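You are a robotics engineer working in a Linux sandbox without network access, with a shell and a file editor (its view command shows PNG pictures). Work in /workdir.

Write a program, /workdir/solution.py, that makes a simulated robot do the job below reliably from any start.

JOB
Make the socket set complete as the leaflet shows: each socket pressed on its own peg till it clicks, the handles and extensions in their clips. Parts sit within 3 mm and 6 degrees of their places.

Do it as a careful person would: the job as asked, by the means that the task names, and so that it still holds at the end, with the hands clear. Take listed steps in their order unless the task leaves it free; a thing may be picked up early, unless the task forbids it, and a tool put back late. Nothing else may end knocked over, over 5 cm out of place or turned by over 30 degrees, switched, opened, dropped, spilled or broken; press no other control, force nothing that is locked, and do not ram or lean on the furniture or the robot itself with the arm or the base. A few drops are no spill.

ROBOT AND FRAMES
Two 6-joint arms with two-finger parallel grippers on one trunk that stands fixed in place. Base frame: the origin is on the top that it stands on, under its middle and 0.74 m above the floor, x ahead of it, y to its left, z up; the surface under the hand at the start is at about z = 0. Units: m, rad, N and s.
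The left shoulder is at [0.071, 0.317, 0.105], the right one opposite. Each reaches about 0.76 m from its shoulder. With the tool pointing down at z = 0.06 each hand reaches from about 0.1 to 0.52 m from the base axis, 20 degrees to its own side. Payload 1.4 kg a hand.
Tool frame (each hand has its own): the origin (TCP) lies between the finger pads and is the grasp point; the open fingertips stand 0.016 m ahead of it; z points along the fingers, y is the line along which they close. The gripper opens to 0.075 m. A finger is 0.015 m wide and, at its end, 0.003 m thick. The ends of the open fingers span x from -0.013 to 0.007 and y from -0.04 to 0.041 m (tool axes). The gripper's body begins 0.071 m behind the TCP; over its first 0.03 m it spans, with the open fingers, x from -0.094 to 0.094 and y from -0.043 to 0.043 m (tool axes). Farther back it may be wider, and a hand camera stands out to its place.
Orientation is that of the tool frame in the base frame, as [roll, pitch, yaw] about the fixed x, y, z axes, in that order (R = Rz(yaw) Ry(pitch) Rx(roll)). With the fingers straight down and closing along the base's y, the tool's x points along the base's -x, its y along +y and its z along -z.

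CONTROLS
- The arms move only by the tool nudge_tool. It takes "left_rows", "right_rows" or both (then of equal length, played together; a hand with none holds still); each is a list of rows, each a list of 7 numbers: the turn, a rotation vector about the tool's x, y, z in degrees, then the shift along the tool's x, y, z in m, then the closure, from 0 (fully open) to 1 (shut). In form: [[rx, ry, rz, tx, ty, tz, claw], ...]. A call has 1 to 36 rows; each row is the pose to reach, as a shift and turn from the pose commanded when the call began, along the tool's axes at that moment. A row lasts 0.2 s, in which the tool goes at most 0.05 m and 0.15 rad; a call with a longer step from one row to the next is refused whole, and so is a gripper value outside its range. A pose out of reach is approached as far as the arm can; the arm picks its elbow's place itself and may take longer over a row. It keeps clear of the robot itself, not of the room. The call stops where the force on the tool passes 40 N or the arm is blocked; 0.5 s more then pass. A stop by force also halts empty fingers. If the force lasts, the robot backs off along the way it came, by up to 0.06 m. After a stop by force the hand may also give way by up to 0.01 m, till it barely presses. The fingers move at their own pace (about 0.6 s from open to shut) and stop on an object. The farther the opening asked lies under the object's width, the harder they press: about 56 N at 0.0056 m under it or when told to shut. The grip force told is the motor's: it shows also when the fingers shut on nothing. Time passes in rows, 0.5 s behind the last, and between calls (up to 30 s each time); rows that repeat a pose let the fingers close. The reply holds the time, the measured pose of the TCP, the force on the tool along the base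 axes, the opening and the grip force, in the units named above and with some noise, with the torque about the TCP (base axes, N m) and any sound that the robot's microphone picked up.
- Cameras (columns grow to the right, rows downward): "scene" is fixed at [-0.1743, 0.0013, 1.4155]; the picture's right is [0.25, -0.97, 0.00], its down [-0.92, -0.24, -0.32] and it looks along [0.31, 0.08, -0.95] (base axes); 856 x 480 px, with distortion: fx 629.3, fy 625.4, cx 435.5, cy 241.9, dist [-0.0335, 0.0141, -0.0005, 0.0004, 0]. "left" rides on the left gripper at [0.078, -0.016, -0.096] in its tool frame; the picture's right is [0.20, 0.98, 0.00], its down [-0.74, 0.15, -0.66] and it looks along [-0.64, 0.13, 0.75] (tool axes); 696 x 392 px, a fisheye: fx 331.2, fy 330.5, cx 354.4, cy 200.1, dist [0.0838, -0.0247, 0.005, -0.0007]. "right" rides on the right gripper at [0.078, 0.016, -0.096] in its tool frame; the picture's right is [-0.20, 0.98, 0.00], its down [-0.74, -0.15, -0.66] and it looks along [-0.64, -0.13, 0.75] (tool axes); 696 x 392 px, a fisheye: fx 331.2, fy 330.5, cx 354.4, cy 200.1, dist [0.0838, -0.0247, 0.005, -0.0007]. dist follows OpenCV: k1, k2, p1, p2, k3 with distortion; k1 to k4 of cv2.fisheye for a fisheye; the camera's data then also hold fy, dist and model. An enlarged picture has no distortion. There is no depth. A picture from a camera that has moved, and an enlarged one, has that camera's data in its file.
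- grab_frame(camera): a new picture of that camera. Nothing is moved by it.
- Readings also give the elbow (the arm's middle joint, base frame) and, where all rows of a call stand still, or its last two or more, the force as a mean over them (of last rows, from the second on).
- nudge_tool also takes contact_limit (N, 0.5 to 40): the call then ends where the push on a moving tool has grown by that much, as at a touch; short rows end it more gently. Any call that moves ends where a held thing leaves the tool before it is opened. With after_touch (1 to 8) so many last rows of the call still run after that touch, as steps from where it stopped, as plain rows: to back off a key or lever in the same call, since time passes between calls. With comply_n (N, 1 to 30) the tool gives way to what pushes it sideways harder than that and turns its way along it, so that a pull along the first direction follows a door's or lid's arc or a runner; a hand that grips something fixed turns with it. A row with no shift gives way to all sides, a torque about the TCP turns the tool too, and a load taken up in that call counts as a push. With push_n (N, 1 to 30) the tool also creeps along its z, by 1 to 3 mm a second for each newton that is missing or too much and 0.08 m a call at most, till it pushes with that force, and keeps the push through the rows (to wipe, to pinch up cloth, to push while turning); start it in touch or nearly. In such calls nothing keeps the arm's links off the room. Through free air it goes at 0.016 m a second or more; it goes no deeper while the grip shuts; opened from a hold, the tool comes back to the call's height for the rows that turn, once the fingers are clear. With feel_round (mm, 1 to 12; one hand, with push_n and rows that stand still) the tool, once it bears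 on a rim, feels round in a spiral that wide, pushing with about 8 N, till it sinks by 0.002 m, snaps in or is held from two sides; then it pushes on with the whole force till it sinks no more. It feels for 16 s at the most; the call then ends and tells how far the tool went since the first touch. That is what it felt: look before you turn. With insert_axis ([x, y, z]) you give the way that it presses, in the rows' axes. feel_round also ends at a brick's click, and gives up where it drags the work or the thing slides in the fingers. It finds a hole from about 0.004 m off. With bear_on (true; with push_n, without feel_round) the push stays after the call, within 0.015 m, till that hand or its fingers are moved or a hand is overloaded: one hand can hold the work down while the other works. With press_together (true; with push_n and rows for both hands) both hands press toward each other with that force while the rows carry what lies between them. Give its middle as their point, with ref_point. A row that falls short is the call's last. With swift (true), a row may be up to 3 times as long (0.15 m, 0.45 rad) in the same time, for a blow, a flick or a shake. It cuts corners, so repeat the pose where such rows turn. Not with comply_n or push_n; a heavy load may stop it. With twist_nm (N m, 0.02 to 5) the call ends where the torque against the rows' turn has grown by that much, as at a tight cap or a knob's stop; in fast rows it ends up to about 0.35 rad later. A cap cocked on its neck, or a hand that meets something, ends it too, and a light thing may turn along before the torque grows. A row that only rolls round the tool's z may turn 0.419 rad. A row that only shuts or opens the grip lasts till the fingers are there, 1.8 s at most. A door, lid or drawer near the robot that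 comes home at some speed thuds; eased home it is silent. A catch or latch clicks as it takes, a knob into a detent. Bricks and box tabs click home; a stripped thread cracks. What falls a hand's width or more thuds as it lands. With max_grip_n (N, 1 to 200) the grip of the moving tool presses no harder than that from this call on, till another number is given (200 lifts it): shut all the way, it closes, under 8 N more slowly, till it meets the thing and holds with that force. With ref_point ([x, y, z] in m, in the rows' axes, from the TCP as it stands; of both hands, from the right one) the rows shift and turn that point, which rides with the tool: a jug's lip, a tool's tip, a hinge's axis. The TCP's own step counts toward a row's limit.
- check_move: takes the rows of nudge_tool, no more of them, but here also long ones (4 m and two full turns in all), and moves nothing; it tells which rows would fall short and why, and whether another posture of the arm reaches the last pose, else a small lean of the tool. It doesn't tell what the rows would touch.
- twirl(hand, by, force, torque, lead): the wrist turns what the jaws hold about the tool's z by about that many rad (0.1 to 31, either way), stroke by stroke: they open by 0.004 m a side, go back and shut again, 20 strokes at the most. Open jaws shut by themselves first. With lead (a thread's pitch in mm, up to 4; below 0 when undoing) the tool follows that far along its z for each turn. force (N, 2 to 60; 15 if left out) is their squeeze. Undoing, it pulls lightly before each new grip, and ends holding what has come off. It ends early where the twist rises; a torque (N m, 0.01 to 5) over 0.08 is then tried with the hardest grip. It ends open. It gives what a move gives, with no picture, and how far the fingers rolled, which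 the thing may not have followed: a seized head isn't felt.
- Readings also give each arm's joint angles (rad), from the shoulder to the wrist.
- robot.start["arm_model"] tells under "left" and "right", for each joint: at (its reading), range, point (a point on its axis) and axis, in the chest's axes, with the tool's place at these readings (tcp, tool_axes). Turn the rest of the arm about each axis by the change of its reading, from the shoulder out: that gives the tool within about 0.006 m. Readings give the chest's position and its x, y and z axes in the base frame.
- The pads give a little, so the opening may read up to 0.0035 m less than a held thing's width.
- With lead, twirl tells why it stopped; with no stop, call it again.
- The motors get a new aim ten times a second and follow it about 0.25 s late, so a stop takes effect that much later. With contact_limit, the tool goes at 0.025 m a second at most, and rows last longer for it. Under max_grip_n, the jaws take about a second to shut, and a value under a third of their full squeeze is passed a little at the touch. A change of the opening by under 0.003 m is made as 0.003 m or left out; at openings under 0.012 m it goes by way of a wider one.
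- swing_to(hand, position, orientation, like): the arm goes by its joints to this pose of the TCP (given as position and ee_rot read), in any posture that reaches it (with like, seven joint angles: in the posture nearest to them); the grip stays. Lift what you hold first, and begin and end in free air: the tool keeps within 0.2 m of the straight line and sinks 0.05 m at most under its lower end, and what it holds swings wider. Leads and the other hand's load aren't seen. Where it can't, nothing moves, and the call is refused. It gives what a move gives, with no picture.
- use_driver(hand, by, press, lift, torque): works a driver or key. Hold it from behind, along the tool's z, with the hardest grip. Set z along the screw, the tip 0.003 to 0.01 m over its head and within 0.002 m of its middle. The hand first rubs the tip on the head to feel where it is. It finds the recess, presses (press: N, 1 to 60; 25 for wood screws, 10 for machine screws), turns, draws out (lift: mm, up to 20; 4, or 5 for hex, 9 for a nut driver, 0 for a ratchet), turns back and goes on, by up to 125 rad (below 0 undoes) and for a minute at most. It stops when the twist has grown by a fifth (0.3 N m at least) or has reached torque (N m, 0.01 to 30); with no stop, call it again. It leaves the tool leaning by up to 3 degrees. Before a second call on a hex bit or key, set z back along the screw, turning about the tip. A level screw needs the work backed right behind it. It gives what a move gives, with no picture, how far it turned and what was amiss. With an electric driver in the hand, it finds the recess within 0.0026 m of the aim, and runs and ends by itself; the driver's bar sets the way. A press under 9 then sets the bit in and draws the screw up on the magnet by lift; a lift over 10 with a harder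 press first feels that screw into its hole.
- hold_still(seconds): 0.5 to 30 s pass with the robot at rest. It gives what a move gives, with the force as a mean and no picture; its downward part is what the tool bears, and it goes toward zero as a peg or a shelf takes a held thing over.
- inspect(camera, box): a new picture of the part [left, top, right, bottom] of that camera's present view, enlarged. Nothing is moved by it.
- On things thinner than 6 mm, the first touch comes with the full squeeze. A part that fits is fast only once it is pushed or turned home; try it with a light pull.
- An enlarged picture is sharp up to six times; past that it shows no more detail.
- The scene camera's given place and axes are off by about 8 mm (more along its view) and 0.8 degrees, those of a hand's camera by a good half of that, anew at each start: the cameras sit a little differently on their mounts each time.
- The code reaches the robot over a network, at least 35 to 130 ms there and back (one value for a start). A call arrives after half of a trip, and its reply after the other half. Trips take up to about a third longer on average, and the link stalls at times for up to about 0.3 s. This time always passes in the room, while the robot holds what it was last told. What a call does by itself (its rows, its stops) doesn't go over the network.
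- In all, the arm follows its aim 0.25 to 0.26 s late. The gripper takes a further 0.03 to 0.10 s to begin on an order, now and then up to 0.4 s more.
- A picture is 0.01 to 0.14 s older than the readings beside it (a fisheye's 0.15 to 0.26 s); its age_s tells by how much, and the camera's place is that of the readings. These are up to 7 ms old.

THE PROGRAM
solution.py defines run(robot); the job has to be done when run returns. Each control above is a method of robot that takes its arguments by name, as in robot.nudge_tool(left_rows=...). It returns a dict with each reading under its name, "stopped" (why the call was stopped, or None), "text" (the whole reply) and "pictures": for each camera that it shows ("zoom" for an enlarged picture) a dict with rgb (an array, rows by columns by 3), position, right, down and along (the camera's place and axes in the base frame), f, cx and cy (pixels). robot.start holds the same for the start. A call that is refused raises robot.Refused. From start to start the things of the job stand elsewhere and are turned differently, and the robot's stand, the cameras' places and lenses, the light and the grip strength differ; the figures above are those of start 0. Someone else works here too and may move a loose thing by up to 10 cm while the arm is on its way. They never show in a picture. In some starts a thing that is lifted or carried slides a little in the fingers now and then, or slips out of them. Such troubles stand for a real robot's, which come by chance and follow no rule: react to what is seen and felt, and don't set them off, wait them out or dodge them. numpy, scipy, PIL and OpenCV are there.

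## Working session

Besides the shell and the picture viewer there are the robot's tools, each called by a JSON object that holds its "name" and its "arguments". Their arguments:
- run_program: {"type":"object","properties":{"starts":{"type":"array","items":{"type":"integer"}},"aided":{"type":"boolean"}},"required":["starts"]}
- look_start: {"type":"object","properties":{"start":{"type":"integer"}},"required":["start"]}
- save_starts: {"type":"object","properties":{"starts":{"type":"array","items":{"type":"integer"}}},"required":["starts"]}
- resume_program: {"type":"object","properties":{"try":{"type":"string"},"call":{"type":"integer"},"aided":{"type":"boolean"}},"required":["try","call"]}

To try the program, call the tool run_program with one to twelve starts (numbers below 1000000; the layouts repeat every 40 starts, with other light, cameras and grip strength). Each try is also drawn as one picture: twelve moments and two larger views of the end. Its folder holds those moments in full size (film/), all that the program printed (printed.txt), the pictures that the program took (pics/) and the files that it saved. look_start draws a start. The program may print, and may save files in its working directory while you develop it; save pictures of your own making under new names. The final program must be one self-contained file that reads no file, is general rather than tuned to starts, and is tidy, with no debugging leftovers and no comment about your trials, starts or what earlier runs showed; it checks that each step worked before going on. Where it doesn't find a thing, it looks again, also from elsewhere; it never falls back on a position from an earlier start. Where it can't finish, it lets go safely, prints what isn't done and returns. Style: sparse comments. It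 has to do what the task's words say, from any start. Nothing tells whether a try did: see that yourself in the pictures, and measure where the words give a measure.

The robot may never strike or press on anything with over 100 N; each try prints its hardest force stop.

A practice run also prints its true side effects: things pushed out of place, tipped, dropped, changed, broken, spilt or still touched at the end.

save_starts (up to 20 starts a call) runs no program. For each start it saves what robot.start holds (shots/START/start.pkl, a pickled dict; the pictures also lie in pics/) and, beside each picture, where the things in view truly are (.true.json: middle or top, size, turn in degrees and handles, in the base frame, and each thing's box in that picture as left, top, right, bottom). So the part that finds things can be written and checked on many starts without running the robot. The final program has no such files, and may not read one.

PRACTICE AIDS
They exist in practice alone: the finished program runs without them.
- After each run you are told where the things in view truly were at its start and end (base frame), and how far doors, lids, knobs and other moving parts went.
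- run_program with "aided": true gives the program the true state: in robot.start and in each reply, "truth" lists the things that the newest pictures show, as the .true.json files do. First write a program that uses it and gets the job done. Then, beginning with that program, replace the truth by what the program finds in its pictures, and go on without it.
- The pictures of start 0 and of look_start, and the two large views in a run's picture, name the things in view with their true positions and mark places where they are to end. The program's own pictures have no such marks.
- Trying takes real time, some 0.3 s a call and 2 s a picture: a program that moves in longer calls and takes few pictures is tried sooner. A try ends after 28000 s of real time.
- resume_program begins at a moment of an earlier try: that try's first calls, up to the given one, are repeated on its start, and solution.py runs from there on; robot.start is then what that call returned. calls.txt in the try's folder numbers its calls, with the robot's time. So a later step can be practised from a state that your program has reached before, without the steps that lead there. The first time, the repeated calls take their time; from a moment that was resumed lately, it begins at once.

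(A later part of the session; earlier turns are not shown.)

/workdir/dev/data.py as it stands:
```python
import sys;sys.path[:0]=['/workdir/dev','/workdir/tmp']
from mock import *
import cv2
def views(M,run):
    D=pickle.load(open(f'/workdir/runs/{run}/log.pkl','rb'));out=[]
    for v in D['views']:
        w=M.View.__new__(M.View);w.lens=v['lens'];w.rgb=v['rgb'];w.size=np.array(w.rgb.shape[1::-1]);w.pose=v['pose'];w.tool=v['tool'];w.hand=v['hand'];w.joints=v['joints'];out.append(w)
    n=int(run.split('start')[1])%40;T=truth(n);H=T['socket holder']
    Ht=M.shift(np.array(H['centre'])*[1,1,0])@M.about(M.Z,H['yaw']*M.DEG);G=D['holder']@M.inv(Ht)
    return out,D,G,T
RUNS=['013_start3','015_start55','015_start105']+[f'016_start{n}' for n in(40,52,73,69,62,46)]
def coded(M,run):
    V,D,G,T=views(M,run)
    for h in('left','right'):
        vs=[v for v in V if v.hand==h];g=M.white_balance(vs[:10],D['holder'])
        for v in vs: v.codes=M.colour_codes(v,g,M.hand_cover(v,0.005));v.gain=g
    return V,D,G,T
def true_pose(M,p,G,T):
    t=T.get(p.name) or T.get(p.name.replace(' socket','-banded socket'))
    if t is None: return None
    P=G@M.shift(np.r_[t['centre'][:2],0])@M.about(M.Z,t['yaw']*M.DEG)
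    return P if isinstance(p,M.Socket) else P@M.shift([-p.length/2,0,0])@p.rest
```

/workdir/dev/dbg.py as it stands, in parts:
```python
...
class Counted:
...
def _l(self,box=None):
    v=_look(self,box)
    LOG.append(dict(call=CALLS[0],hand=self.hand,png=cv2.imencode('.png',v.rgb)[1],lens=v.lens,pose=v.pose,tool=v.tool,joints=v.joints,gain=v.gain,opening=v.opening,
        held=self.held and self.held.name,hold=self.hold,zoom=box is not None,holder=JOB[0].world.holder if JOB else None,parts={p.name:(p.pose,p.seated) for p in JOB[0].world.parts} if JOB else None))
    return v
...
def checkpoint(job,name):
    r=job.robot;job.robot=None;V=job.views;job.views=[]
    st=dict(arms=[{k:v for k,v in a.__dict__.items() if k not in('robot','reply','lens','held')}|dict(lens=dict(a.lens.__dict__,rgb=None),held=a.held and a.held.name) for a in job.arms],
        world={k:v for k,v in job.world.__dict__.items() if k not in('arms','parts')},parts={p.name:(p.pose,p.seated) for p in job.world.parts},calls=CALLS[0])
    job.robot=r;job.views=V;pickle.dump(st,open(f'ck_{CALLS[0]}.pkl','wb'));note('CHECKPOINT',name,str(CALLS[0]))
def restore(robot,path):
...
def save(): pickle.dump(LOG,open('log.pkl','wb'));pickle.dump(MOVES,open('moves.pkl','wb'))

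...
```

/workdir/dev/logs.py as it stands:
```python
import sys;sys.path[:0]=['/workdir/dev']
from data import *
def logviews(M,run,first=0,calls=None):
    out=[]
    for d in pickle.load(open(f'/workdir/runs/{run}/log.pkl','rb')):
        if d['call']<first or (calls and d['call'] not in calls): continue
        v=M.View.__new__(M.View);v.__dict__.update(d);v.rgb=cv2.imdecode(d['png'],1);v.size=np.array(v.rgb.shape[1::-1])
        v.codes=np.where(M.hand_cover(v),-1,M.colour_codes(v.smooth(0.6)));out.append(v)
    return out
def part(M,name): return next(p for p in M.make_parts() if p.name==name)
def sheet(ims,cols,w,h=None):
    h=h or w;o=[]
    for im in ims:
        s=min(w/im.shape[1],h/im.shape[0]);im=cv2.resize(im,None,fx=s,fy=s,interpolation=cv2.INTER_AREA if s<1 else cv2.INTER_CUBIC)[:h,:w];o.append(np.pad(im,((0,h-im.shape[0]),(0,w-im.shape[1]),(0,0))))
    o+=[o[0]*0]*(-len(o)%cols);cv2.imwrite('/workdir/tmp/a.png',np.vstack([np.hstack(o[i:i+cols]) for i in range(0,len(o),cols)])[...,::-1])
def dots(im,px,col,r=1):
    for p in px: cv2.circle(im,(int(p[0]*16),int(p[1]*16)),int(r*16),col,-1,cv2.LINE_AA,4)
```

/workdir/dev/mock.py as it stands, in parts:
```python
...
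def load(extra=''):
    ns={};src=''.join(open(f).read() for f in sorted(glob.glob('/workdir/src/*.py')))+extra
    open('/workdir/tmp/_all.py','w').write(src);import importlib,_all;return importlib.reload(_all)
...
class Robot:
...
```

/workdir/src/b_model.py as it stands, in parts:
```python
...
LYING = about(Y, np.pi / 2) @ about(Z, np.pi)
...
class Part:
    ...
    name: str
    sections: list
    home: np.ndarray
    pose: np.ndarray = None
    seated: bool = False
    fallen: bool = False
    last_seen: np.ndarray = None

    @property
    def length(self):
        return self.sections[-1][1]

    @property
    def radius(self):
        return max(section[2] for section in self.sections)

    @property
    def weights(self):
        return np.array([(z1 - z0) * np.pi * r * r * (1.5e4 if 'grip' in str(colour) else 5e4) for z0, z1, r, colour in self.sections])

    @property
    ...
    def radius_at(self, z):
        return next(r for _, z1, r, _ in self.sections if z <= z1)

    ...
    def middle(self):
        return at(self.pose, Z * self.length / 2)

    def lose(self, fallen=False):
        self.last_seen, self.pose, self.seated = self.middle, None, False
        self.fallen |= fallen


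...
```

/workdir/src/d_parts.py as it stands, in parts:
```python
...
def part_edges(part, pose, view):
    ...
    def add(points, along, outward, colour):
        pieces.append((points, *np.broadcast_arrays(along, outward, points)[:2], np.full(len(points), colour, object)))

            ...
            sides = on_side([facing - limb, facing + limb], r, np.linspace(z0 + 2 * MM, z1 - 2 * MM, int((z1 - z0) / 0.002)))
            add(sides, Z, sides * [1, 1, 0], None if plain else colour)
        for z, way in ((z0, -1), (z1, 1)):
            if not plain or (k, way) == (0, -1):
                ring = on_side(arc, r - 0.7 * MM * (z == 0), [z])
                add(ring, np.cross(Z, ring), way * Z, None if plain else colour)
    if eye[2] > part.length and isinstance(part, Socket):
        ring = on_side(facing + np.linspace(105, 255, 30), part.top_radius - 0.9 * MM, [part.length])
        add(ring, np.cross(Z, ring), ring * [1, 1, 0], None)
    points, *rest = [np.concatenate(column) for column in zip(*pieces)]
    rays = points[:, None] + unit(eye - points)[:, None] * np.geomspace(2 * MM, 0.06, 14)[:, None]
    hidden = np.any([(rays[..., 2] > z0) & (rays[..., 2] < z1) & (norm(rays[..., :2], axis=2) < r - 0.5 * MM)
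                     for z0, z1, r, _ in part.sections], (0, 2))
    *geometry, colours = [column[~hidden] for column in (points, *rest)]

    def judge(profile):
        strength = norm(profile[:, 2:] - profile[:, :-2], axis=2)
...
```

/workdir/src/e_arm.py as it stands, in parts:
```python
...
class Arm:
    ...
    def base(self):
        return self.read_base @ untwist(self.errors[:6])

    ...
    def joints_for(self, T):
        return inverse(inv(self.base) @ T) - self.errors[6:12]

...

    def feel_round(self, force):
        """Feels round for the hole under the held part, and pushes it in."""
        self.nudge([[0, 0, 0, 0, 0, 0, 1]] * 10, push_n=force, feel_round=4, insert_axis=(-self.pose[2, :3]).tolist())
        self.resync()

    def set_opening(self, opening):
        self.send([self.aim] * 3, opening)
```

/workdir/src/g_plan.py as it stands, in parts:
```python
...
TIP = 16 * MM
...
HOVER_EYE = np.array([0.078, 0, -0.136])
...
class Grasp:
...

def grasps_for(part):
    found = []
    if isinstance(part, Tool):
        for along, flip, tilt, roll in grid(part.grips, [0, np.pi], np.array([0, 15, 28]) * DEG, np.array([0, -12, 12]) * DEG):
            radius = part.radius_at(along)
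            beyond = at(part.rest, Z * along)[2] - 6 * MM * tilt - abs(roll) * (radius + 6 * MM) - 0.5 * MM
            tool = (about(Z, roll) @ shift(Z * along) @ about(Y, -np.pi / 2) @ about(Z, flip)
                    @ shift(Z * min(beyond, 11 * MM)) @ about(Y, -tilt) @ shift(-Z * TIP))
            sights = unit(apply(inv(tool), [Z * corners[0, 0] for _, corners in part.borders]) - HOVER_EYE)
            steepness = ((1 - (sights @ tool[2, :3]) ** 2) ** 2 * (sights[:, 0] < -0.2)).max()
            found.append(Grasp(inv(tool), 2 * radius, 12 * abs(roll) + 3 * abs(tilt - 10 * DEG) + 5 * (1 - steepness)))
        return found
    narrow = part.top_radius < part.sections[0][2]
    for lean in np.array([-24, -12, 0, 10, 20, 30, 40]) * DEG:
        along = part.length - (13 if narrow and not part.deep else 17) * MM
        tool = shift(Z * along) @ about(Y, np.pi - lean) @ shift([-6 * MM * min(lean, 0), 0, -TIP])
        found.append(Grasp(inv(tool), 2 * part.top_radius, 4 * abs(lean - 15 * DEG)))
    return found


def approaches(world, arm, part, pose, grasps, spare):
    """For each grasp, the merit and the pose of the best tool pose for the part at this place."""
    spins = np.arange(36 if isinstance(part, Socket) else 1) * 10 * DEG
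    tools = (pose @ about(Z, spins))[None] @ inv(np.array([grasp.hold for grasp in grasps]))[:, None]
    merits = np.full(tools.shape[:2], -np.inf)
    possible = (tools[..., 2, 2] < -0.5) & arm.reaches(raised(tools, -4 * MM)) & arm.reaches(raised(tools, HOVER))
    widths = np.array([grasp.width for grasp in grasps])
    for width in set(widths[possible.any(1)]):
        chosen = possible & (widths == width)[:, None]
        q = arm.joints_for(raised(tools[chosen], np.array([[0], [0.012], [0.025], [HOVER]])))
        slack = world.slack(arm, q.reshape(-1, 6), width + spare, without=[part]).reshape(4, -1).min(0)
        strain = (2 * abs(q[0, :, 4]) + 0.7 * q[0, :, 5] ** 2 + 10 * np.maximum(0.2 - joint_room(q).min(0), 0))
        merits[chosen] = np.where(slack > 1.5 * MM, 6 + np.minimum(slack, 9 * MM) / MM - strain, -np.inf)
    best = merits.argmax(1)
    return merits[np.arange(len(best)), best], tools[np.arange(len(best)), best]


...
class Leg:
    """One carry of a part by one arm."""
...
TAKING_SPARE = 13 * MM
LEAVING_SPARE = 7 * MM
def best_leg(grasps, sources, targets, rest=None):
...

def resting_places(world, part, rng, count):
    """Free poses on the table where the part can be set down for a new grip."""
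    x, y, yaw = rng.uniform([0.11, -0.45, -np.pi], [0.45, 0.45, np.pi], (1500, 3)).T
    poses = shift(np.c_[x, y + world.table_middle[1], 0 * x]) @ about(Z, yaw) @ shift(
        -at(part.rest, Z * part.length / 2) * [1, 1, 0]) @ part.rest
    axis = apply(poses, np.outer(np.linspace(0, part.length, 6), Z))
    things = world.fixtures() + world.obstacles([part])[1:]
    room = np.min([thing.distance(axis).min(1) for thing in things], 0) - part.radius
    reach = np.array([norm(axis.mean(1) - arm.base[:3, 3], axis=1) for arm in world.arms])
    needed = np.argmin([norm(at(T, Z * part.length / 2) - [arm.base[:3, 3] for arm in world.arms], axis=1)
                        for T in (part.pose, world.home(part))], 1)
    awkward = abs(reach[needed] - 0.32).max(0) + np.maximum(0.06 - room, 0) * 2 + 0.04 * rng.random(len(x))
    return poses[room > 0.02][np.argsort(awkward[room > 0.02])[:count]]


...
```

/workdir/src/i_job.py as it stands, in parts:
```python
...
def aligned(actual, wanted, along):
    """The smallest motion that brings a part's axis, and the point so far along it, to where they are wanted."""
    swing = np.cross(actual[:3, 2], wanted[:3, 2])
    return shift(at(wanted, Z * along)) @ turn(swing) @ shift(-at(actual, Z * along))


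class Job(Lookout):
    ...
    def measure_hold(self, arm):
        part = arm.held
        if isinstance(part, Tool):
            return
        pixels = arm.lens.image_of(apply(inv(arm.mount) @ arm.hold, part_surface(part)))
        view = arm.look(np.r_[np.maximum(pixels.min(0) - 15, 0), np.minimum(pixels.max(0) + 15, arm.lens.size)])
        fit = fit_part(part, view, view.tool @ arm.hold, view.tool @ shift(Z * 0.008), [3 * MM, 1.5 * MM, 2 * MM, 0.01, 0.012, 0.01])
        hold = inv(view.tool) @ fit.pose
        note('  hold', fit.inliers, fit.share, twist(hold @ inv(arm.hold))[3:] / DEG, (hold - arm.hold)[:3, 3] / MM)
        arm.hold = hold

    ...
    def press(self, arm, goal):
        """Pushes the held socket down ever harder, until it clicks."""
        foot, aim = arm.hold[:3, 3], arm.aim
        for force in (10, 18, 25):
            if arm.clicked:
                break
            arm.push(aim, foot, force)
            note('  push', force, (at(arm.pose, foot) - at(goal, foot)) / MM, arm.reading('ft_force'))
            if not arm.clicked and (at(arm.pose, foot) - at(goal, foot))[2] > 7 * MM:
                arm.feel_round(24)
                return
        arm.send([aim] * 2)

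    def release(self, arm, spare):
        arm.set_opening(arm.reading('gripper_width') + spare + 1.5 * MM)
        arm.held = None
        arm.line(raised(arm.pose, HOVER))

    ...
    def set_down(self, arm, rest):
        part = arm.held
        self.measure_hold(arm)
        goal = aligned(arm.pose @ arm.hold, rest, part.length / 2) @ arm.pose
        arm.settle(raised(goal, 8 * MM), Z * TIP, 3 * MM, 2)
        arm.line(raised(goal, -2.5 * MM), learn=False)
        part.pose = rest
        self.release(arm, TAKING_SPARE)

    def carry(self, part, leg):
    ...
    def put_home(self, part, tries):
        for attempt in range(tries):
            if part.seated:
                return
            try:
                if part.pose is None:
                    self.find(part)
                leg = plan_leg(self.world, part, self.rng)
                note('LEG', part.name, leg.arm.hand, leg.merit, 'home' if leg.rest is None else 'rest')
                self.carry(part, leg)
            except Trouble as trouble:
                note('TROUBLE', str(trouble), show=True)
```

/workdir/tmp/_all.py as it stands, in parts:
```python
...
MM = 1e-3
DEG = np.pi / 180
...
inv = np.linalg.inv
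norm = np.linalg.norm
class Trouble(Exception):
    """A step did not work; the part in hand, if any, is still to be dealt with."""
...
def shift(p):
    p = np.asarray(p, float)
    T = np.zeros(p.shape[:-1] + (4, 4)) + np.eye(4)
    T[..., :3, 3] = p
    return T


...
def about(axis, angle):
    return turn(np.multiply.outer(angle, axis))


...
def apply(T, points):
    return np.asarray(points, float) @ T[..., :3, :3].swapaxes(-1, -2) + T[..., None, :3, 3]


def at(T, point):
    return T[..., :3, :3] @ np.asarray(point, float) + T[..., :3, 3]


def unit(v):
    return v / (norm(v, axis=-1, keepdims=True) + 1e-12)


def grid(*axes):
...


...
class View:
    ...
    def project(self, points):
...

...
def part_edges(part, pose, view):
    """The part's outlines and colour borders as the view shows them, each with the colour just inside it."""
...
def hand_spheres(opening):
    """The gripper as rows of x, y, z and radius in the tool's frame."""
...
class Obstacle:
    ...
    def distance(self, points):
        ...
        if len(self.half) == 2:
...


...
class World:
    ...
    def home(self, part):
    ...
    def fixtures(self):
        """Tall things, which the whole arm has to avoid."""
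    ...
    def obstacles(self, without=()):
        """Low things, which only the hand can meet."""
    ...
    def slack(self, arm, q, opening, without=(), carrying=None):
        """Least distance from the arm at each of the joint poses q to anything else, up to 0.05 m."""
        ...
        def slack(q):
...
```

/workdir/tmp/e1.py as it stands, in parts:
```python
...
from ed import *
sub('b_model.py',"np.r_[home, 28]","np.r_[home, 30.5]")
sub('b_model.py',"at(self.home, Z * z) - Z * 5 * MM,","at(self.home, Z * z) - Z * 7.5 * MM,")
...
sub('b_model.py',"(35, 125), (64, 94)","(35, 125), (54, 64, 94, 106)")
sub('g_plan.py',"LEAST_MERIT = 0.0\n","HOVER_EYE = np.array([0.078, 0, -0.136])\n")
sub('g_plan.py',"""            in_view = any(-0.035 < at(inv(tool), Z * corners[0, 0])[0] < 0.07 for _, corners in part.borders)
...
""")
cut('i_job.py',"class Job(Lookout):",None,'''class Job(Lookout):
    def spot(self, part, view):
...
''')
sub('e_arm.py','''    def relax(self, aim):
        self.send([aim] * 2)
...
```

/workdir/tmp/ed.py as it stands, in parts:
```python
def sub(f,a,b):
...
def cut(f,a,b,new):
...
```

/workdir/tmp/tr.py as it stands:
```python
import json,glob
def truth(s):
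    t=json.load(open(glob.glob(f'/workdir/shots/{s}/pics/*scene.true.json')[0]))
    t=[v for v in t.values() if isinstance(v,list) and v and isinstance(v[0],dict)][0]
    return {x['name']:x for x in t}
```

```bash
cd /workdir && cat runs/031_start73/notes.txt | grep -v ' in \[\|holder\|CHECK\|identify\|push\|snap' | cut -c1-110 | sed -n 78,200p | sed 's/\.0\b//g; s/, /,/g'
```

```text
304   down [-1.3,1.6,4.9] [-0.2,0.3,5.1]
309    VS est [0,0,0] true [1.1,0.8,1] tilt 4 yaw -178
309 LEG brown socket left 14.62 home
313 spot brown socket 0.77 0 [0,1.2,0]
313    VS est [-179.3,58.5,-12] true [-177.4,57,-12] tilt 0 yaw -20
316   width left -1.42 [-1.2,-0.2,-0] [-0,-170,-0]
319   hold 66 0.63 [-0.9,-0.4,0.2] [-1.2,0.8,-0.3]
321    VS est [-0.6,0.4,22.8] true [-0.8,-0.7,24] tilt 1 yaw -67
326   down [1.3,0.1,4.9] [1.5,1.1,7.1]
331    VS est [0,0,0] true [0.2,-0.8,0] tilt 0 yaw -66
331 LEG white socket right 10.91 home
335 spot white socket 0.02 0 [-8.6,-8.6,0]
335 TROUBLE the white socket is no longer where it was
347 LEG white socket right 11.61 home
350 spot white socket 0.72 0 [-1.3,0,0]
350    VS est [425.2,-56.4,-12] true [425,-54.8,-12] tilt 0 yaw -59
353   width right -1.19 [0.7,-0.9,0.5] [-0,-140,-0]
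356   hold 72 0.71 [-0.1,1.4,0.1] [0.2,-0.1,-0.9]
358    VS est [2.5,1.1,22.3] true [3.3,1.2,23] tilt 1 yaw 26
362   down [-0.6,0.8,6.6] [0.4,-0.7,7.2]
367    VS est [-0,-0,0] true [0.1,-0.5,0] tilt 1 yaw 24
367 LEG black socket left 14.62 home
371 spot black socket 0.8 0 [1.9,0.6,0]
371    VS est [-308.2,-50.2,-12] true [-305.8,-52.8,-12] tilt 0 yaw 127
374   width left -1.26 [-1.1,0.7,-0.1] [-0,-170,-0]
377   hold 85 0.85 [-0.4,-0.6,0.1] [0.2,0.6,-0.8]
379    VS est [-1.8,0.5,23.5] true [-2,-0.1,24] tilt 0 yaw 53
381   down [1.8,0.8,5.3] [0.9,1.1,7]
386    VS est [-0,-0,0] true [-0.1,-0.3,0] tilt 0 yaw 53
386 LEG grey socket right 14.4 home
390 spot grey socket 0.75 0 [3.1,0,0]
390    VS est [383.2,-36.4,-12]
394   width right -1 [2.2,0.5,2.6] [-0,-160,-0]
397   hold 55 0.57 [-0.2,1.3,0.1] [1.4,-1.3,0.8]
399    VS est [2.2,-2.7,14.4]
402   down [2.1,-1.5,9.1] [1.4,4.3,7.7]
408    VS est [-0,0,0]
408 LEG deep red socket left 14.61 home
412 spot deep red socket 0.5 0 [0,0,0]
412    VS est [-272.1,35.3,-12]
416   width left -0.83 [0.2,0.1,1.6] [-0,-170,-0]
419   hold 107 0.82 [0,-0.4,-0] [0.4,0.2,-0.2]
421    VS est [-1.4,1.2,22.5]
426   down [1.2,1.6,5] [3,-0.1,5.6]
431    VS est [0,0,0]
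431 LEG deep yellow socket right 14.48 home
435 spot deep yellow socket 0.76 0 [0.7,0.1,0]
435    VS est [197,-33.5,-12]
438   width right -1.07 [-2.1,0.1,-0.8] [-0,-160,-0]
441   hold 92 0.7 [-0.5,0.1,0.2] [-1.3,0.2,-0.1]
443    VS est [-2.7,1.2,26.3]
450   down [0.1,0.2,7] [1.2,1.5,4.7]
455    VS est [0,-0,0]
455 LEG deep green socket left 14.58 home
459 spot deep green socket 0.74 0 [-0.6,0.6,0]
459    VS est [-359.2,147.2,-12]
462   width left -1.21 [0.8,-0.1,1] [-0,-160,-0]
465   hold 100 0.79 [0.4,-0,-0.2] [-0.2,-0.2,-0.8]
467    VS est [0.1,-0.6,21.7]
470   down [0.5,0.2,6.2] [1.6,-1.9,6.2]
475    VS est [0,-0,0]
475 LEG deep blue socket left 14.6 home
477 spot deep blue socket 0.71 0 [-1.2,0,0]
477    VS est [-426.2,86,-12]
480   width left -1.09 [1,-1.1,0.9] [-0,-160,-0]
483   hold 100 0.85 [0.1,-0.8,-0] [-2.1,0.4,0.4]
485    VS est [-1.1,1.6,23.8]
488   down [-0.7,1.1,10.2] [3.9,-4.5,5.8]
494    VS est [0,0,0]
494 LEG ratchet handle left 8.51 home
496 spot ratchet handle 0.76 0.74 [-0.4,-4.9,0]
496    VS est [-405,118,-19.2] true [-404.6,116.4,-13.5] tilt 1 yaw 2
499   width left -0.6 [0.3,1.4,0.3] [127.3,0,-127.3]
503    VS est [5.9,-0.3,19.1] true [5.7,-0.8,27.5] tilt 1 yaw -85
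507   down [-0.9,0.1,-0.5] [-0.1,-2.8,-0.5]
513    VS est [-0,-0,0] true [-1.2,-0.2,5.5] tilt 0 yaw -85
513 LEG short extension right 5.72 home
517 spot short extension 0.85 0.84 [-0,0.4,0]
517    VS est [177.2,170.1,-21.9] true [176.9,171.3,-20.5] tilt 15 yaw -97
520   width right -1.2 [0.4,0.5,-0.4] [0,105,0]
524    VS est [1.5,0.2,19.7] true [0.4,2,21.5] tilt 15 yaw -85
527   down [-0.4,-0.2,0.4] [0.4,0.3,2.8]
533    VS est [0,-0,0] true [0.4,1,0.5] tilt 15 yaw -86
533 LEG spinner handle left 4.81 home
537 spot spinner handle 0.75 0.77 [-1.5,-3,0.1]
537    VS est [-309,319.9,-20.6] true [-314,320.6,-17.5] tilt 15 yaw -108
541   width left -1.1 [1.6,0.2,-0.3] [127.3,0,-127.3]
545    VS est [1.3,-1.7,16] true [-4.9,-1.5,20.5] tilt 15 yaw -86
550   down [2.3,-5.1,0.1] [0,-0.9,0.6]
556    VS est [-0,-0,0] true [-0.7,1.1,0.5] tilt 15 yaw -85
556 LEG long extension right 6.2 rest
560 spot long extension 0.82 0.79 [0.2,-1.3,0.1]
560    VS est [508,92,-21.8] true [506.5,92.6,-21.5] tilt 15 yaw 0
563   width right -1 [1.7,-0.1,1.3] [109.6,0,-142.8]
569 LEG long extension left 6.98 home
573 spot long extension 0.81 0.78 [-1.5,1,0.1]
573    VS est [289.1,-80,-21.8] true [289.8,-78.2,-21.5] tilt 15 yaw -15
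576   width left -1 [1.1,0.9,1] [109.6,0,-142.8]
580    VS est [-1.5,-1,16.1] true [-0.5,-0.6,18.5] tilt 15 yaw -85
583   down [-0.3,-1,-0.3] [-0.2,0.7,0.6]
589    VS est [0,0,0] true [1.5,-0.8,0.5] tilt 15 yaw -84
```

```bash
cd /workdir && cat > tmp/m8.py <<'EOF'
import sys;sys.path[:0]=['/workdir/dev']
from logs import *
M=load();from _all import *
run=sys.argv[1];calls=[int(c) for c in sys.argv[2].split(',')]
V=logviews(M,run);ims=[]
for i,v in enumerate(V):
    if v.call not in calls: continue
    p=part(M,v.held);T=v.tool@V[i+1].hold;im=v.rgb.copy()
    px=v.project(apply(T,part_edges(p,T,v)[0]));dots(im,px,(255,0,255),1.2)
    print(v.call,v.held,v.size,v.lens['f'],np.round(V[i+1].hold[:3,3]*1e3,1))
    cv2.putText(im,str(v.call),(5,25),0,.8,(255,255,0),2);ims.append(im)
sheet(ims,min(3,len(ims)),460,460)
EOF
python tmp/m8.py 031_start73 199,241,265,290,374,377,397
```

```text
199 teal socket [696 696] 1530.3 [ 4.   0.7 40.5]
241 purple socket [696 696] 1609.4 [ 6.7  0.8 35.2]
265 purple socket [696 696] 1607.7 [ 6.4  0.9 36. ]
290 pink socket [696 696] 1754.4 [ 7.7 -1.3 38.7]
377 black socket [696 696] 1768.3 [ 5.7  0.6 39.7]
397 grey socket [696 696] 1828.5 [ 6.9 -1.3 38.6]
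```

View /workdir/tmp/a.png

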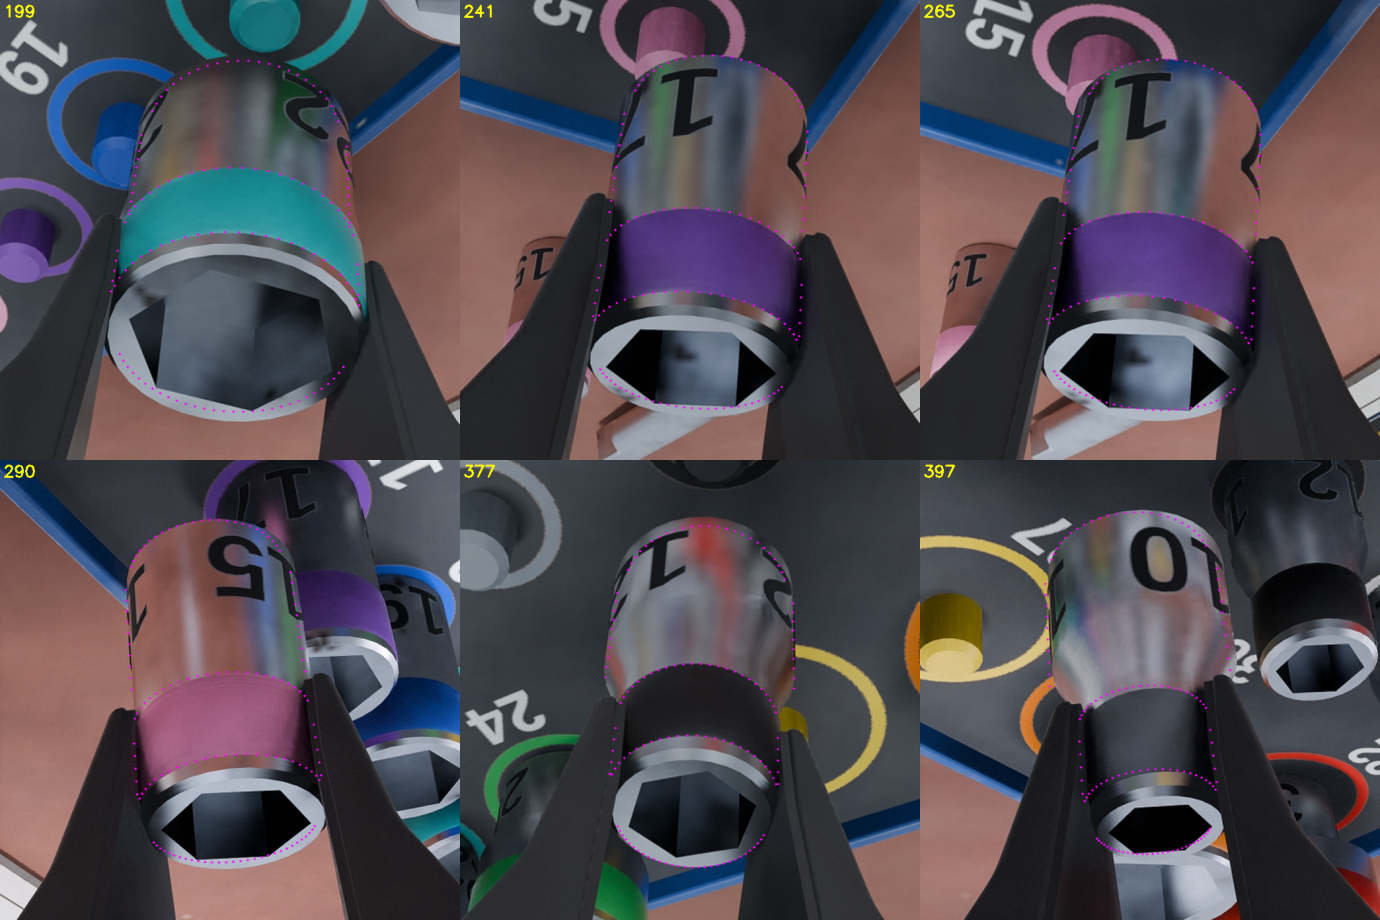

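```bash
cd /workdir && grep -n "^24[89]\|^250" runs/031_start73/calls.txt | cut -c1-300; sed -n '/mode==2/,+8p' runs/022_start73/solution.py | cut -c1-220 | head -24; grep -h "first touch" runs/02[0-3]*/notes.txt | cut -c1-200
```

```text
248:248 449.2 s nudge_tool
249:249 465.9 s nudge_tool
250:250 466.7 s swing_to
        kw=dict(feel_round=3) if mode==2 else {}
        arm.reply=job.robot.nudge_tool(**{arm.hand+'_rows':[[0,0,0,0,0,0,1]]*8},push_n=22,insert_axis=down,**kw);state('push');note('    FULL',arm.reply['text'][:300].replace('\n','|'))
        arm.resync();state('relax')
    job.measure_hold(arm);state('seen')
    a=arm.pose@arm.hold
    if at(a,Z*along)[2]-at(home,Z*along)[2]>5*MM and sock:
        arm.line(raised(arm.pose,HOVER));return False
    part.pose,part.seated=home,True
    job.release(arm,leg.grasp.width);arm.look();return True
177     TEXT nudge_tool the left tool went since the first touch: [0.0003, -0.0003, -0.0006] | stops so far: 1
```

```bash
cd /workdir && cat > tmp/e2.py <<'EOF'
import sys;sys.path[:0]=['/workdir/tmp']
from ed import *
sub('d_parts.py',"add(ring, np.cross(Z, ring), ring * [1, 1, 0], None)","add(ring, np.cross(Z, ring), ring * [1, 1, 0], None if part.deep else 'steel')")
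cut('e_arm.py',"    def feel_round(","    def set_opening","")
cut('g_plan.py',"def grasps_for(part):","def approaches",'''def tool_grasps(part):
    found = []
    for along, flip, tilt, roll in grid(part.grips, [0, np.pi], np.array([0, 15, 28]) * DEG, np.array([0, -12, 12]) * DEG):
        radius = part.radius_at(along)
        beyond = at(part.rest, Z * along)[2] - 6 * MM * tilt - abs(roll) * (radius + 6 * MM) - 0.5 * MM
        tool = (about(Z, roll) @ shift(Z * along) @ about(Y, -np.pi / 2) @ about(Z, flip)
                @ shift(Z * min(beyond, 11 * MM)) @ about(Y, -tilt) @ shift(-Z * TIP))
        sights = unit(apply(inv(tool), [Z * corners[0, 0] for _, corners in part.borders]) - HOVER_EYE)
        steepness = ((1 - (sights @ tool[2, :3]) ** 2) ** 2 * (sights[:, 0] < -0.2)).max()
        found.append(Grasp(inv(tool), 2 * radius, 12 * abs(roll) + 3 * abs(tilt - 10 * DEG) + 5 * (1 - steepness)))
    return found


def socket_grasps(part, leans):
    """Grasps at the given angles between the fingers and the way from the socket's top to its foot."""
    narrow = part.top_radius < part.sections[0][2] and not part.deep
    found = []
    for lean in np.multiply(leans, DEG):
        level = abs(np.sin(lean)) > 0.9
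        along = 12 * MM if abs(lean) > 2 else part.length - (13 if narrow else 17) * MM
        along = (10 * MM if narrow else max(part.balance, 30 * MM)) if level else along
        depth = 4 * MM if level else 0
        tool = shift(Z * along) @ about(Y, np.pi - lean) @ shift([-6 * MM * min(np.sin(lean), 0) * (not level), 0, depth - TIP])
        found.append(Grasp(inv(tool), 2 * part.radius_at(along), 0 if level else 4 * abs(np.arctan(np.tan(lean)) - 15 * DEG)))
    return found


def next_stance(part):
    """The pose on the table that rights a fallen socket by one step, and the grasps that can bring it there."""
    leans = np.array([-50, -44, -38, 38, 44, 50])
    if part.pose[2, 2] < -0.7:
        return shift(Z * part.radius) @ LYING, socket_grasps(part, np.sign(leans) * 180 - leans)
    edge = shift(X * part.sections[0][2])
    return edge @ about(Y, 8 * DEG) @ inv(edge), socket_grasps(part, leans)


''')
cut('g_plan.py',"def resting_places",None,'''def resting_places(world, part, stance, rng, count):
    """Free poses on the table where the part can be set down for a new grip."""
    x, y, yaw = rng.uniform([0.11, -0.45, -np.pi], [0.45, 0.45, np.pi], (1500, 3)).T
    poses = shift(np.c_[x, y + world.table_middle[1], 0 * x]) @ about(Z, yaw) @ shift(
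        -at(stance, Z * part.length / 2) * [1, 1, 0]) @ stance
    axis = apply(poses, np.outer(np.linspace(0, part.length, 6), Z))
    things = world.fixtures() + world.obstacles([part])[1:]
    room = np.min([thing.distance(axis).min(1) for thing in things], 0) - part.radius
    reach = np.array([norm(axis.mean(1) - arm.base[:3, 3], axis=1) for arm in world.arms])
    ends = [part.pose, world.home(part)][:1 + (not part.toppled)]
    needed = np.argmin([norm(at(T, Z * part.length / 2) - [arm.base[:3, 3] for arm in world.arms], axis=1) for T in ends], 1)
    awkward = abs(reach[needed] - 0.32).max(0) + np.maximum(0.06 - room, 0) * 2 + 0.04 * rng.random(len(x))
    return poses[room > 0.02][np.argsort(awkward[room > 0.02])[:count]]


def plan_leg(world, part, rng, whim):
    """The next carry: to the part's goal if one grasp can do that, else to a place from where one can."""
    def options(pose, grasps, spare=TAKING_SPARE):
        return {arm: approaches(world, arm, part, pose, grasps, spare) for arm in world.arms}

    def by_merit(legs):
        return max(legs, key=lambda leg: leg.merit, default=Leg(-np.inf))

    if part.toppled:
        stance, grasps = next_stance(part)
        goals = [(pose, options(pose, grasps)) for pose in resting_places(world, part, stance, rng, 24)]
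        lying = part.pose[2, 2] > -0.7
        stance = shift(Z * part.radius) @ LYING if lying else shift(Z * part.length) @ about(X, np.pi)
        shifts = socket_grasps(part, [-105, -90, -75, 75, 90, 105] if lying else [-170, 170])
    else:
        grasps = shifts = tool_grasps(part) if isinstance(part, Tool) else socket_grasps(part, [-24, -12, 0, 10, 20, 30, 40])
        stance, goals = part.rest, [(None, options(world.home(part), grasps, LEAVING_SPARE))]
    for grasp in grasps:
        grasp.cost += whim * rng.random()

    def onward(sources):
        return by_merit(best_leg(grasps, sources, targets, rest) for rest, targets in goals)

    best = onward(options(part.pose, grasps))
    merit = best.merit
    sources = options(part.pose, shifts) if merit < 6 else None
    if sources and best_leg(shifts, sources, sources).merit > merit + 3:
        for tried, pose in enumerate(resting_places(world, part, stance, rng, 40)):
            there = options(pose, shifts)
            leg = best_leg(shifts, sources, there, pose)
            total = min(leg.merit, onward(there if shifts is grasps else options(pose, grasps)).merit) - 3
            if total > merit:
                best, merit = leg, total
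            if merit > 7 - 0.25 * tried:
                break
    if merit == -np.inf:
        raise Trouble(f'no way to carry the {part.name} home')
    return best
''')
sub('b_model.py',"""    def lose(self""","""    @property
    def toppled(self):
        return isinstance(self, Socket) and self.pose[2, 2] < 0.7

    def lose(self""")
sub('i_job.py',"""            if not arm.clicked and (at(arm.pose, foot) - at(goal, foot))[2] > 7 * MM:
                arm.feel_round(24)
                return
""","""            if (at(arm.pose, foot) - at(goal, foot))[2] > 7 * MM:
                break
""")
sub('i_job.py',"""        part = arm.held
        self.measure_hold(arm)
        goal = aligned(arm.pose @ arm.hold, rest""","""        part = arm.held
        goal = aligned(arm.pose @ arm.hold, rest""")
sub('i_job.py',"""        part.pose = rest
        self.release(arm, TAKING_SPARE)
""","""        unsteady = part.toppled
        part.pose = rest
        self.release(arm, TAKING_SPARE)
        if unsteady:
            part.lose(fallen=True)
""")
sub('i_job.py',"plan_leg(self.world, part, self.rng)","plan_leg(self.world, part, self.rng, whim=min(attempt, 4))")
sub('dev/dbg.py',"held=self.held and self.held.name,hold=self.hold,zoom","truth=list(TRUTH),held=self.held and self.held.name,hold=self.hold,zoom")
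EOF
python tmp/e2.py; cat > dev/x2.py <<'EOF'
def run(robot):
    t=time.time();robot=Counted(robot)
    try:
        job=restore(robot,'/workdir/runs/031_start73/ck_169.pkl');w=job.world
        part=w.parts[2];part.fallen=True
        job.put_home(part,6);checkpoint(job,part.name)
    except Exception: print(traceback.format_exc()[-700:])
    save();print('real',time.time()-t,'calls',CALLS[0])
EOF
./mk.sh dev/dbg.py dev/x2.py; cat dev/data.py | head -22; cat tmp/t_plan.py | head -40
```

```text
import sys;sys.path[:0]=['/workdir/dev','/workdir/tmp']
from mock import *
import cv2
def views(M,run):
    D=pickle.load(open(f'/workdir/runs/{run}/log.pkl','rb'));out=[]
    for v in D['views']:
        w=M.View.__new__(M.View);w.lens=v['lens'];w.rgb=v['rgb'];w.size=np.array(w.rgb.shape[1::-1]);w.pose=v['pose'];w.tool=v['tool'];w.hand=v['hand'];w.joints=v['joints'];out.append(w)
    n=int(run.split('start')[1])%40;T=truth(n);H=T['socket holder']
    Ht=M.shift(np.array(H['centre'])*[1,1,0])@M.about(M.Z,H['yaw']*M.DEG);G=D['holder']@M.inv(Ht)
    return out,D,G,T
RUNS=['013_start3','015_start55','015_start105']+[f'016_start{n}' for n in(40,52,73,69,62,46)]
def coded(M,run):
    V,D,G,T=views(M,run)
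    for h in('left','right'):
        vs=[v for v in V if v.hand==h];g=M.white_balance(vs[:10],D['holder'])
        for v in vs: v.codes=M.colour_codes(v,g,M.hand_cover(v,0.005));v.gain=g
    return V,D,G,T
def true_pose(M,p,G,T):
    t=T.get(p.name) or T.get(p.name.replace(' socket','-banded socket'))
    if t is None: return None
    P=G@M.shift(np.r_[t['centre'][:2],0])@M.about(M.Z,t['yaw']*M.DEG)
    return P if isinstance(p,M.Socket) else P@M.shift([-p.length/2,0,0])@p.rest
import sys;sys.path[:0]=['/workdir/dev']
from data import *
M=load();from _all import *
for run in RUNS[int(sys.argv[1]):int(sys.argv[2])]:
    D=pickle.load(open(f'runs/{run}/log.pkl','rb'));F=pickle.load(open(f'runs/{run}/found.pkl','rb'))
    r=Robot(M,int(run.split('start')[1]));L=Lookout(r);w=L.world;w.holder=D['holder'];w.table_middle=w.holder[:3,3];w.surveyed=True
    w.leaflet=D.get('leaflet',w.holder@shift(Y*.16));t=time.time();s=run
    for a,e in zip(L.arms,D['errors']):a.errors=e
    for p in w.parts:p.pose=F[p.name]
    for p in w.parts:
        s+=' '+p.name[:3]+':'
        try:
            for _ in range(4):
                leg=plan_leg(w,p,L.rng);s+=f'{leg.arm.hand[0]}{leg.merit:.0f}'
                if leg.rest is None: break
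                p.pose=leg.rest
        except Trouble as e: s+='XXX'
        p.pose=w.home(p);p.seated=True
    print(s,round(time.time()-t))
```

```bash
cd /workdir && cat dev/mock.py | head -24 | cut -c1-220; cat >> dev/logs.py <<'EOF'
def offline(M,run,ck):
    st=pickle.load(open(f'/workdir/runs/{run}/ck_{ck}.pkl','rb'));job=M.Job(Robot(M,int(run.split('start')[1])%40))
    for a,d in zip(job.arms,st['arms']):
        l=a.lens;a.__dict__.update(d);a.lens=l;a.held=None
    job.world.__dict__.update(st['world'])
    for p in job.world.parts: p.pose,p.seated=st['parts'][p.name][:2]
    return job
EOF
cat > tmp/t_fall.py <<'EOF'
import sys,time;sys.path[:0]=['/workdir/dev']
from logs import *
M=load();from _all import *
job=offline(M,'031_start73',111);w=job.world;rng=np.random.default_rng(int(sys.argv[1]))
for trial in range(int(sys.argv[2])):
    p=w.parts[rng.integers(16)];old=p.pose;inv_=rng.random()<.25
    st=shift(Z*p.length)@about(X,np.pi) if inv_ else shift(Z*p.radius)@LYING
    while True:
        T=shift(old[:3,3]+np.r_[rng.normal(0,.03,2),0])@about(Z,rng.uniform(0,6.28))@st
        ax=apply(T,np.outer(np.linspace(0,p.length,5),Z))
        if min(o.distance(ax).min() for o in w.fixtures()+w.obstacles([p])[1:])>p.radius: break
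    p.pose=T;s=f'{p.name} {"inv" if inv_ else "lying"} {np.round(T[:2,3],2)}';t=time.time()
    try:
        for _ in range(6):
            leg=plan_leg(w,p,job.rng,0);s+=f' {leg.arm.hand[0]}{leg.merit:.0f}/{np.degrees(np.arctan2(leg.grasp.hold[0,2],-leg.grasp.hold[2,2])):.0f}'
            if leg.rest is None: break
            p.pose=leg.rest if leg.rest[2,2]<.9 else shift(leg.rest[:3,3]*[1,1,0])
    except Trouble as e: s+=' XXX'
    p.pose=old;print(s,round(time.time()-t),'s',flush=True)
EOF
timeout 560 python tmp/t_fall.py 0 16
```

```text
import sys,pickle,glob,time,copy;sys.path[:0]=['/workdir/tmp']
from tr import truth
def load(extra=''):
    ns={};src=''.join(open(f).read() for f in sorted(glob.glob('/workdir/src/*.py')))+extra
    open('/workdir/tmp/_all.py','w').write(src);import importlib,_all;return importlib.reload(_all)
import numpy as np
from scipy.spatial.transform import Rotation
class Robot:
    class Refused(Exception): pass
    def __init__(s,M,n):
        s.M=M;s.start=pickle.load(open(f'/workdir/shots/{n%40}/start.pkl','rb'));s.truth=truth(n%40);s.calls=0;s.rows=0
        s.arms={h:M.Arm(s,h) for h in('left','right')};s.cmd={h:a.read_pose() for h,a in s.arms.items()}
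        s.q={h:a.joints for h,a in s.arms.items()};s.width={h:0.075 for h in s.arms};s.trace=[];s.grip={h:0 for h in s.arms}
    def T(s,h): return s.arms[h].read_base@s.M.forward(s.q[h])
    def reply(s):
        r=dict(stopped=None,text='',time=s.rows*0.2);s.calls+=1
        for h in s.arms:
            T=s.T(h);r[h+'_position']=T[:3,3].tolist();r[h+'_ee_rot']=Rotation.from_matrix(T[:3,:3]).as_euler('xyz').tolist()
            r[h+'_joint angles']=[0]*7;r[h+'_gripper_width']=max(s.width[h],s.grip[h]);r[h+'_ft_force']=[0,0,0]
        return r
    def to(s,h,T):
        M=s.M;q=M.inverse(M.inv(s.arms[h].read_base)@T);assert M.joint_room(q)>-1e-3,('short',q)
        F=M.Arm.FRICTION;s.q[h]=np.clip(s.q[h],q-F,q+F);s.cmd[h]=T;s.trace.append((h,s.q[h]))
    def nudge_tool(s,left_rows=None,right_rows=None,**kw):
deep yellow socket lying [ 0.27 -0.16] l14/75 l8/44 r15/-10 9 s
black socket inv [0.24 0.44] l10/130 l14/90 l14/90 l8/-50 r15/-20 14 s
teal socket lying [0.44 0.47] l14/90 l9/50 l15/-10 7 s
white socket lying [ 0.15 -0.25] XXX 4 s
white socket lying [ 0.19 -0.26] r9/90 r9/44 r13/-40 10 s
grey socket lying [ 0.33 -0.23] r10/90 r8/50 r15/-20 10 s
blue socket lying [ 0.2  -0.19] r11/-90 r8/44 r15/-10 10 s
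green socket lying [ 0.27 -0.21] XXX 4 s
deep green socket lying [0.43 0.29] l15/90 l9/44 l15/-20 8 s
green socket lying [ 0.34 -0.22] r13/90 r9/44 r15/-20 9 s
orange socket lying [ 0.08 -0.13] l11/-75 r10/38 r14/-30 9 s
purple socket lying [0.29 0.48] l14/-90 l10/-50 r15/-10 8 s
blue socket lying [ 0.14 -0.17] r7/90 r9/44 r15/-10 11 s
yellow socket lying [0.24 0.31] l8/-105 l14/-90 l11/-50 r15/-20 13 s
orange socket lying [ 0.14 -0.17] r6/-50 r14/-30 5 s
deep red socket inv [0.32 0.35] l8/-136 l12/-75 l8/50 l15/-10 9 s
```

{"name": "resume_program", "arguments": {"try": "031_start73", "call": 169, "aided": true}}

```text
start 73: the program ran to its end; ended at 320 s after 0 calls; force stops 0; side effects: none; picture: runs/032_start73/film.png
truly, at the start (base frame, m): socket holder middle [0.267, 0.081, 0.018], turned -85.0 degrees; ratchet handle middle [0.305, 0.546, 0.017], turned 2.0 degrees; short extension middle [0.426, -0.207, 0.01], turned -97.0 degrees; long extension middle [0.312, -0.335, 0.009], turned 0.0 degrees; spinner handle middle [0.483, 0.327, 0.013], turned -108.0 degrees; red-banded socket middle [0.154, 0.337, 0.021], turned -78.0 degrees; orange-banded socket middle [0.115, -0.16, 0.021], turned 26.0 degrees; yellow-banded socket middle [0.221, 0.313, 0.021], turned 80.0 degrees; green-banded socket middle [0.281, -0.234, 0.021], turned 95.0 degrees; teal-banded socket middle [0.453, 0.485, 0.019], turned -106.0 degrees; blue-banded socket middle [0.178, -0.164, 0.019], turned -95.0 degrees; purple-banded socket middle [0.24, 0.48, 0.019], turned -5.0 degrees; pink-banded socket middle [0.371, -0.164, 0.019], turned 126.0 degrees; brown-banded socket middle [0.309, 0.415, 0.019], turned -20.0 degrees; white-banded socket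 middle [0.181, -0.256, 0.019], turned -55.0 degrees; black-banded socket middle [0.196, 0.447, 0.019], turned 127.0 degrees
truly, at the end (base frame, m): socket holder middle [0.267, 0.081, 0.018], turned -85.0 degrees; ratchet handle middle [0.305, 0.546, 0.017], turned 2.0 degrees; short extension middle [0.426, -0.207, 0.01], turned -97.0 degrees; long extension middle [0.312, -0.335, 0.009], turned 0.0 degrees; spinner handle middle [0.483, 0.327, 0.013], turned -108.0 degrees; red-banded socket middle [0.331, 0.238, 0.033], turned -143.0 degrees; orange-banded socket middle [0.336, 0.185, 0.034], turned 42.0 degrees; yellow-banded socket middle [0.273, 0.307, 0.019], turned 49.0 degrees; green-banded socket middle [0.281, -0.234, 0.021], turned 95.0 degrees; teal-banded socket middle [0.453, 0.485, 0.019], turned -106.0 degrees; blue-banded socket middle [0.178, -0.164, 0.019], turned -95.0 degrees; purple-banded socket middle [0.24, 0.48, 0.019], turned -5.0 degrees; pink-banded socket middle [0.371, -0.164, 0.019], turned 126.0 degrees; brown-banded socket middle [0.309, 0.415, 0.019], turned -20.0 degrees; white-banded socket middle [0.181, -0.256, 0.019], turned -55.0 degrees; black-banded socket middle [0.196, 0.447, 0.019], turned 127.0 degrees
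TROUBLE no way to carry the yellow socket home
TROUBLE no way to carry the yellow socket home
TROUBLE no way to carry the yellow socket home
TROUBLE no way to carry the yellow socket home
TROUBLE no way to carry the yellow socket home
TROUBLE no way to carry the yellow socket home
real 20.103795528411865 calls 169
```

```bash
cd /workdir && cat > tmp/t_f2.py <<'EOF'
import sys,time;sys.path[:0]=['/workdir/dev']
from logs import *
M=load();from _all import *
job=offline(M,'031_start73',169);w=job.world;p=w.parts[2];arm=job.arms[0]
print(np.round(p.pose,3));print([(q.name,np.round(q.middle[:2],3)) for q in w.parts if norm(q.middle-p.middle)<.12])
for g,l in zip(socket_grasps(p,[-105,-90,-75,75,90,105]),[-105,-90,-75,75,90,105]):
    for s in(0,np.pi):
        T=p.pose@about(Z,s)@inv(g.hold)
        if T[2,2]>-.5: continue
        q=arm.joints_for(T);sp=hand_spheres(g.width+TAKING_SPARE);P=apply(T,sp[:,:3])
        d=[(o.distance(P)-sp[:,3]).min() for o in w.fixtures()+w.obstacles([p])];k=np.argmin(d)
        print(l,np.round(q,2),round(w.slack(arm,q[None],g.width+TAKING_SPARE,[p])[0]*1e3,1),round(d[k]*1e3,1),np.round((w.fixtures()+w.obstacles([p]))[k].pose[:3,3],3))
EOF
python tmp/t_f2.py
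```

```text
[[-0.    -0.687  0.727  0.263]
 [ 0.    -0.727 -0.687  0.332]
 [ 1.     0.     0.     0.019]
 [ 0.     0.     0.     1.   ]]
[('red socket', array([0.336, 0.249])), ('yellow socket', array([0.278, 0.318])), ('brown socket', array([0.315, 0.427])), ('deep red socket', array([0.299, 0.346])), ('deep blue socket', array([0.349, 0.374]))]
-105 [ 0.31 -0.3   2.54  0.85  0.22 -2.04] -14.1 -14.1 [0.299 0.346 0.036]
-90 [ 0.12 -0.18  2.37  1.03 -0.01 -2.21] -13.1 -13.1 [0.299 0.346 0.036]
-75 [-0.03 -0.    2.19  1.22 -0.19 -2.38] -13.7 -13.7 [0.299 0.346 0.036]
75 [-0.21  0.29  1.95  1.2  -0.15  0.58] -7.7 -7.7 [0.299 0.346 0.036]
90 [-0.13  0.07  2.14  1.01 -0.01  0.68] -10.6 -10.6 [0.299 0.346 0.036]
105 [-0.01 -0.14  2.32  0.84  0.16  0.78] -14.9 -14.9 [0.299 0.346 0.036]
```

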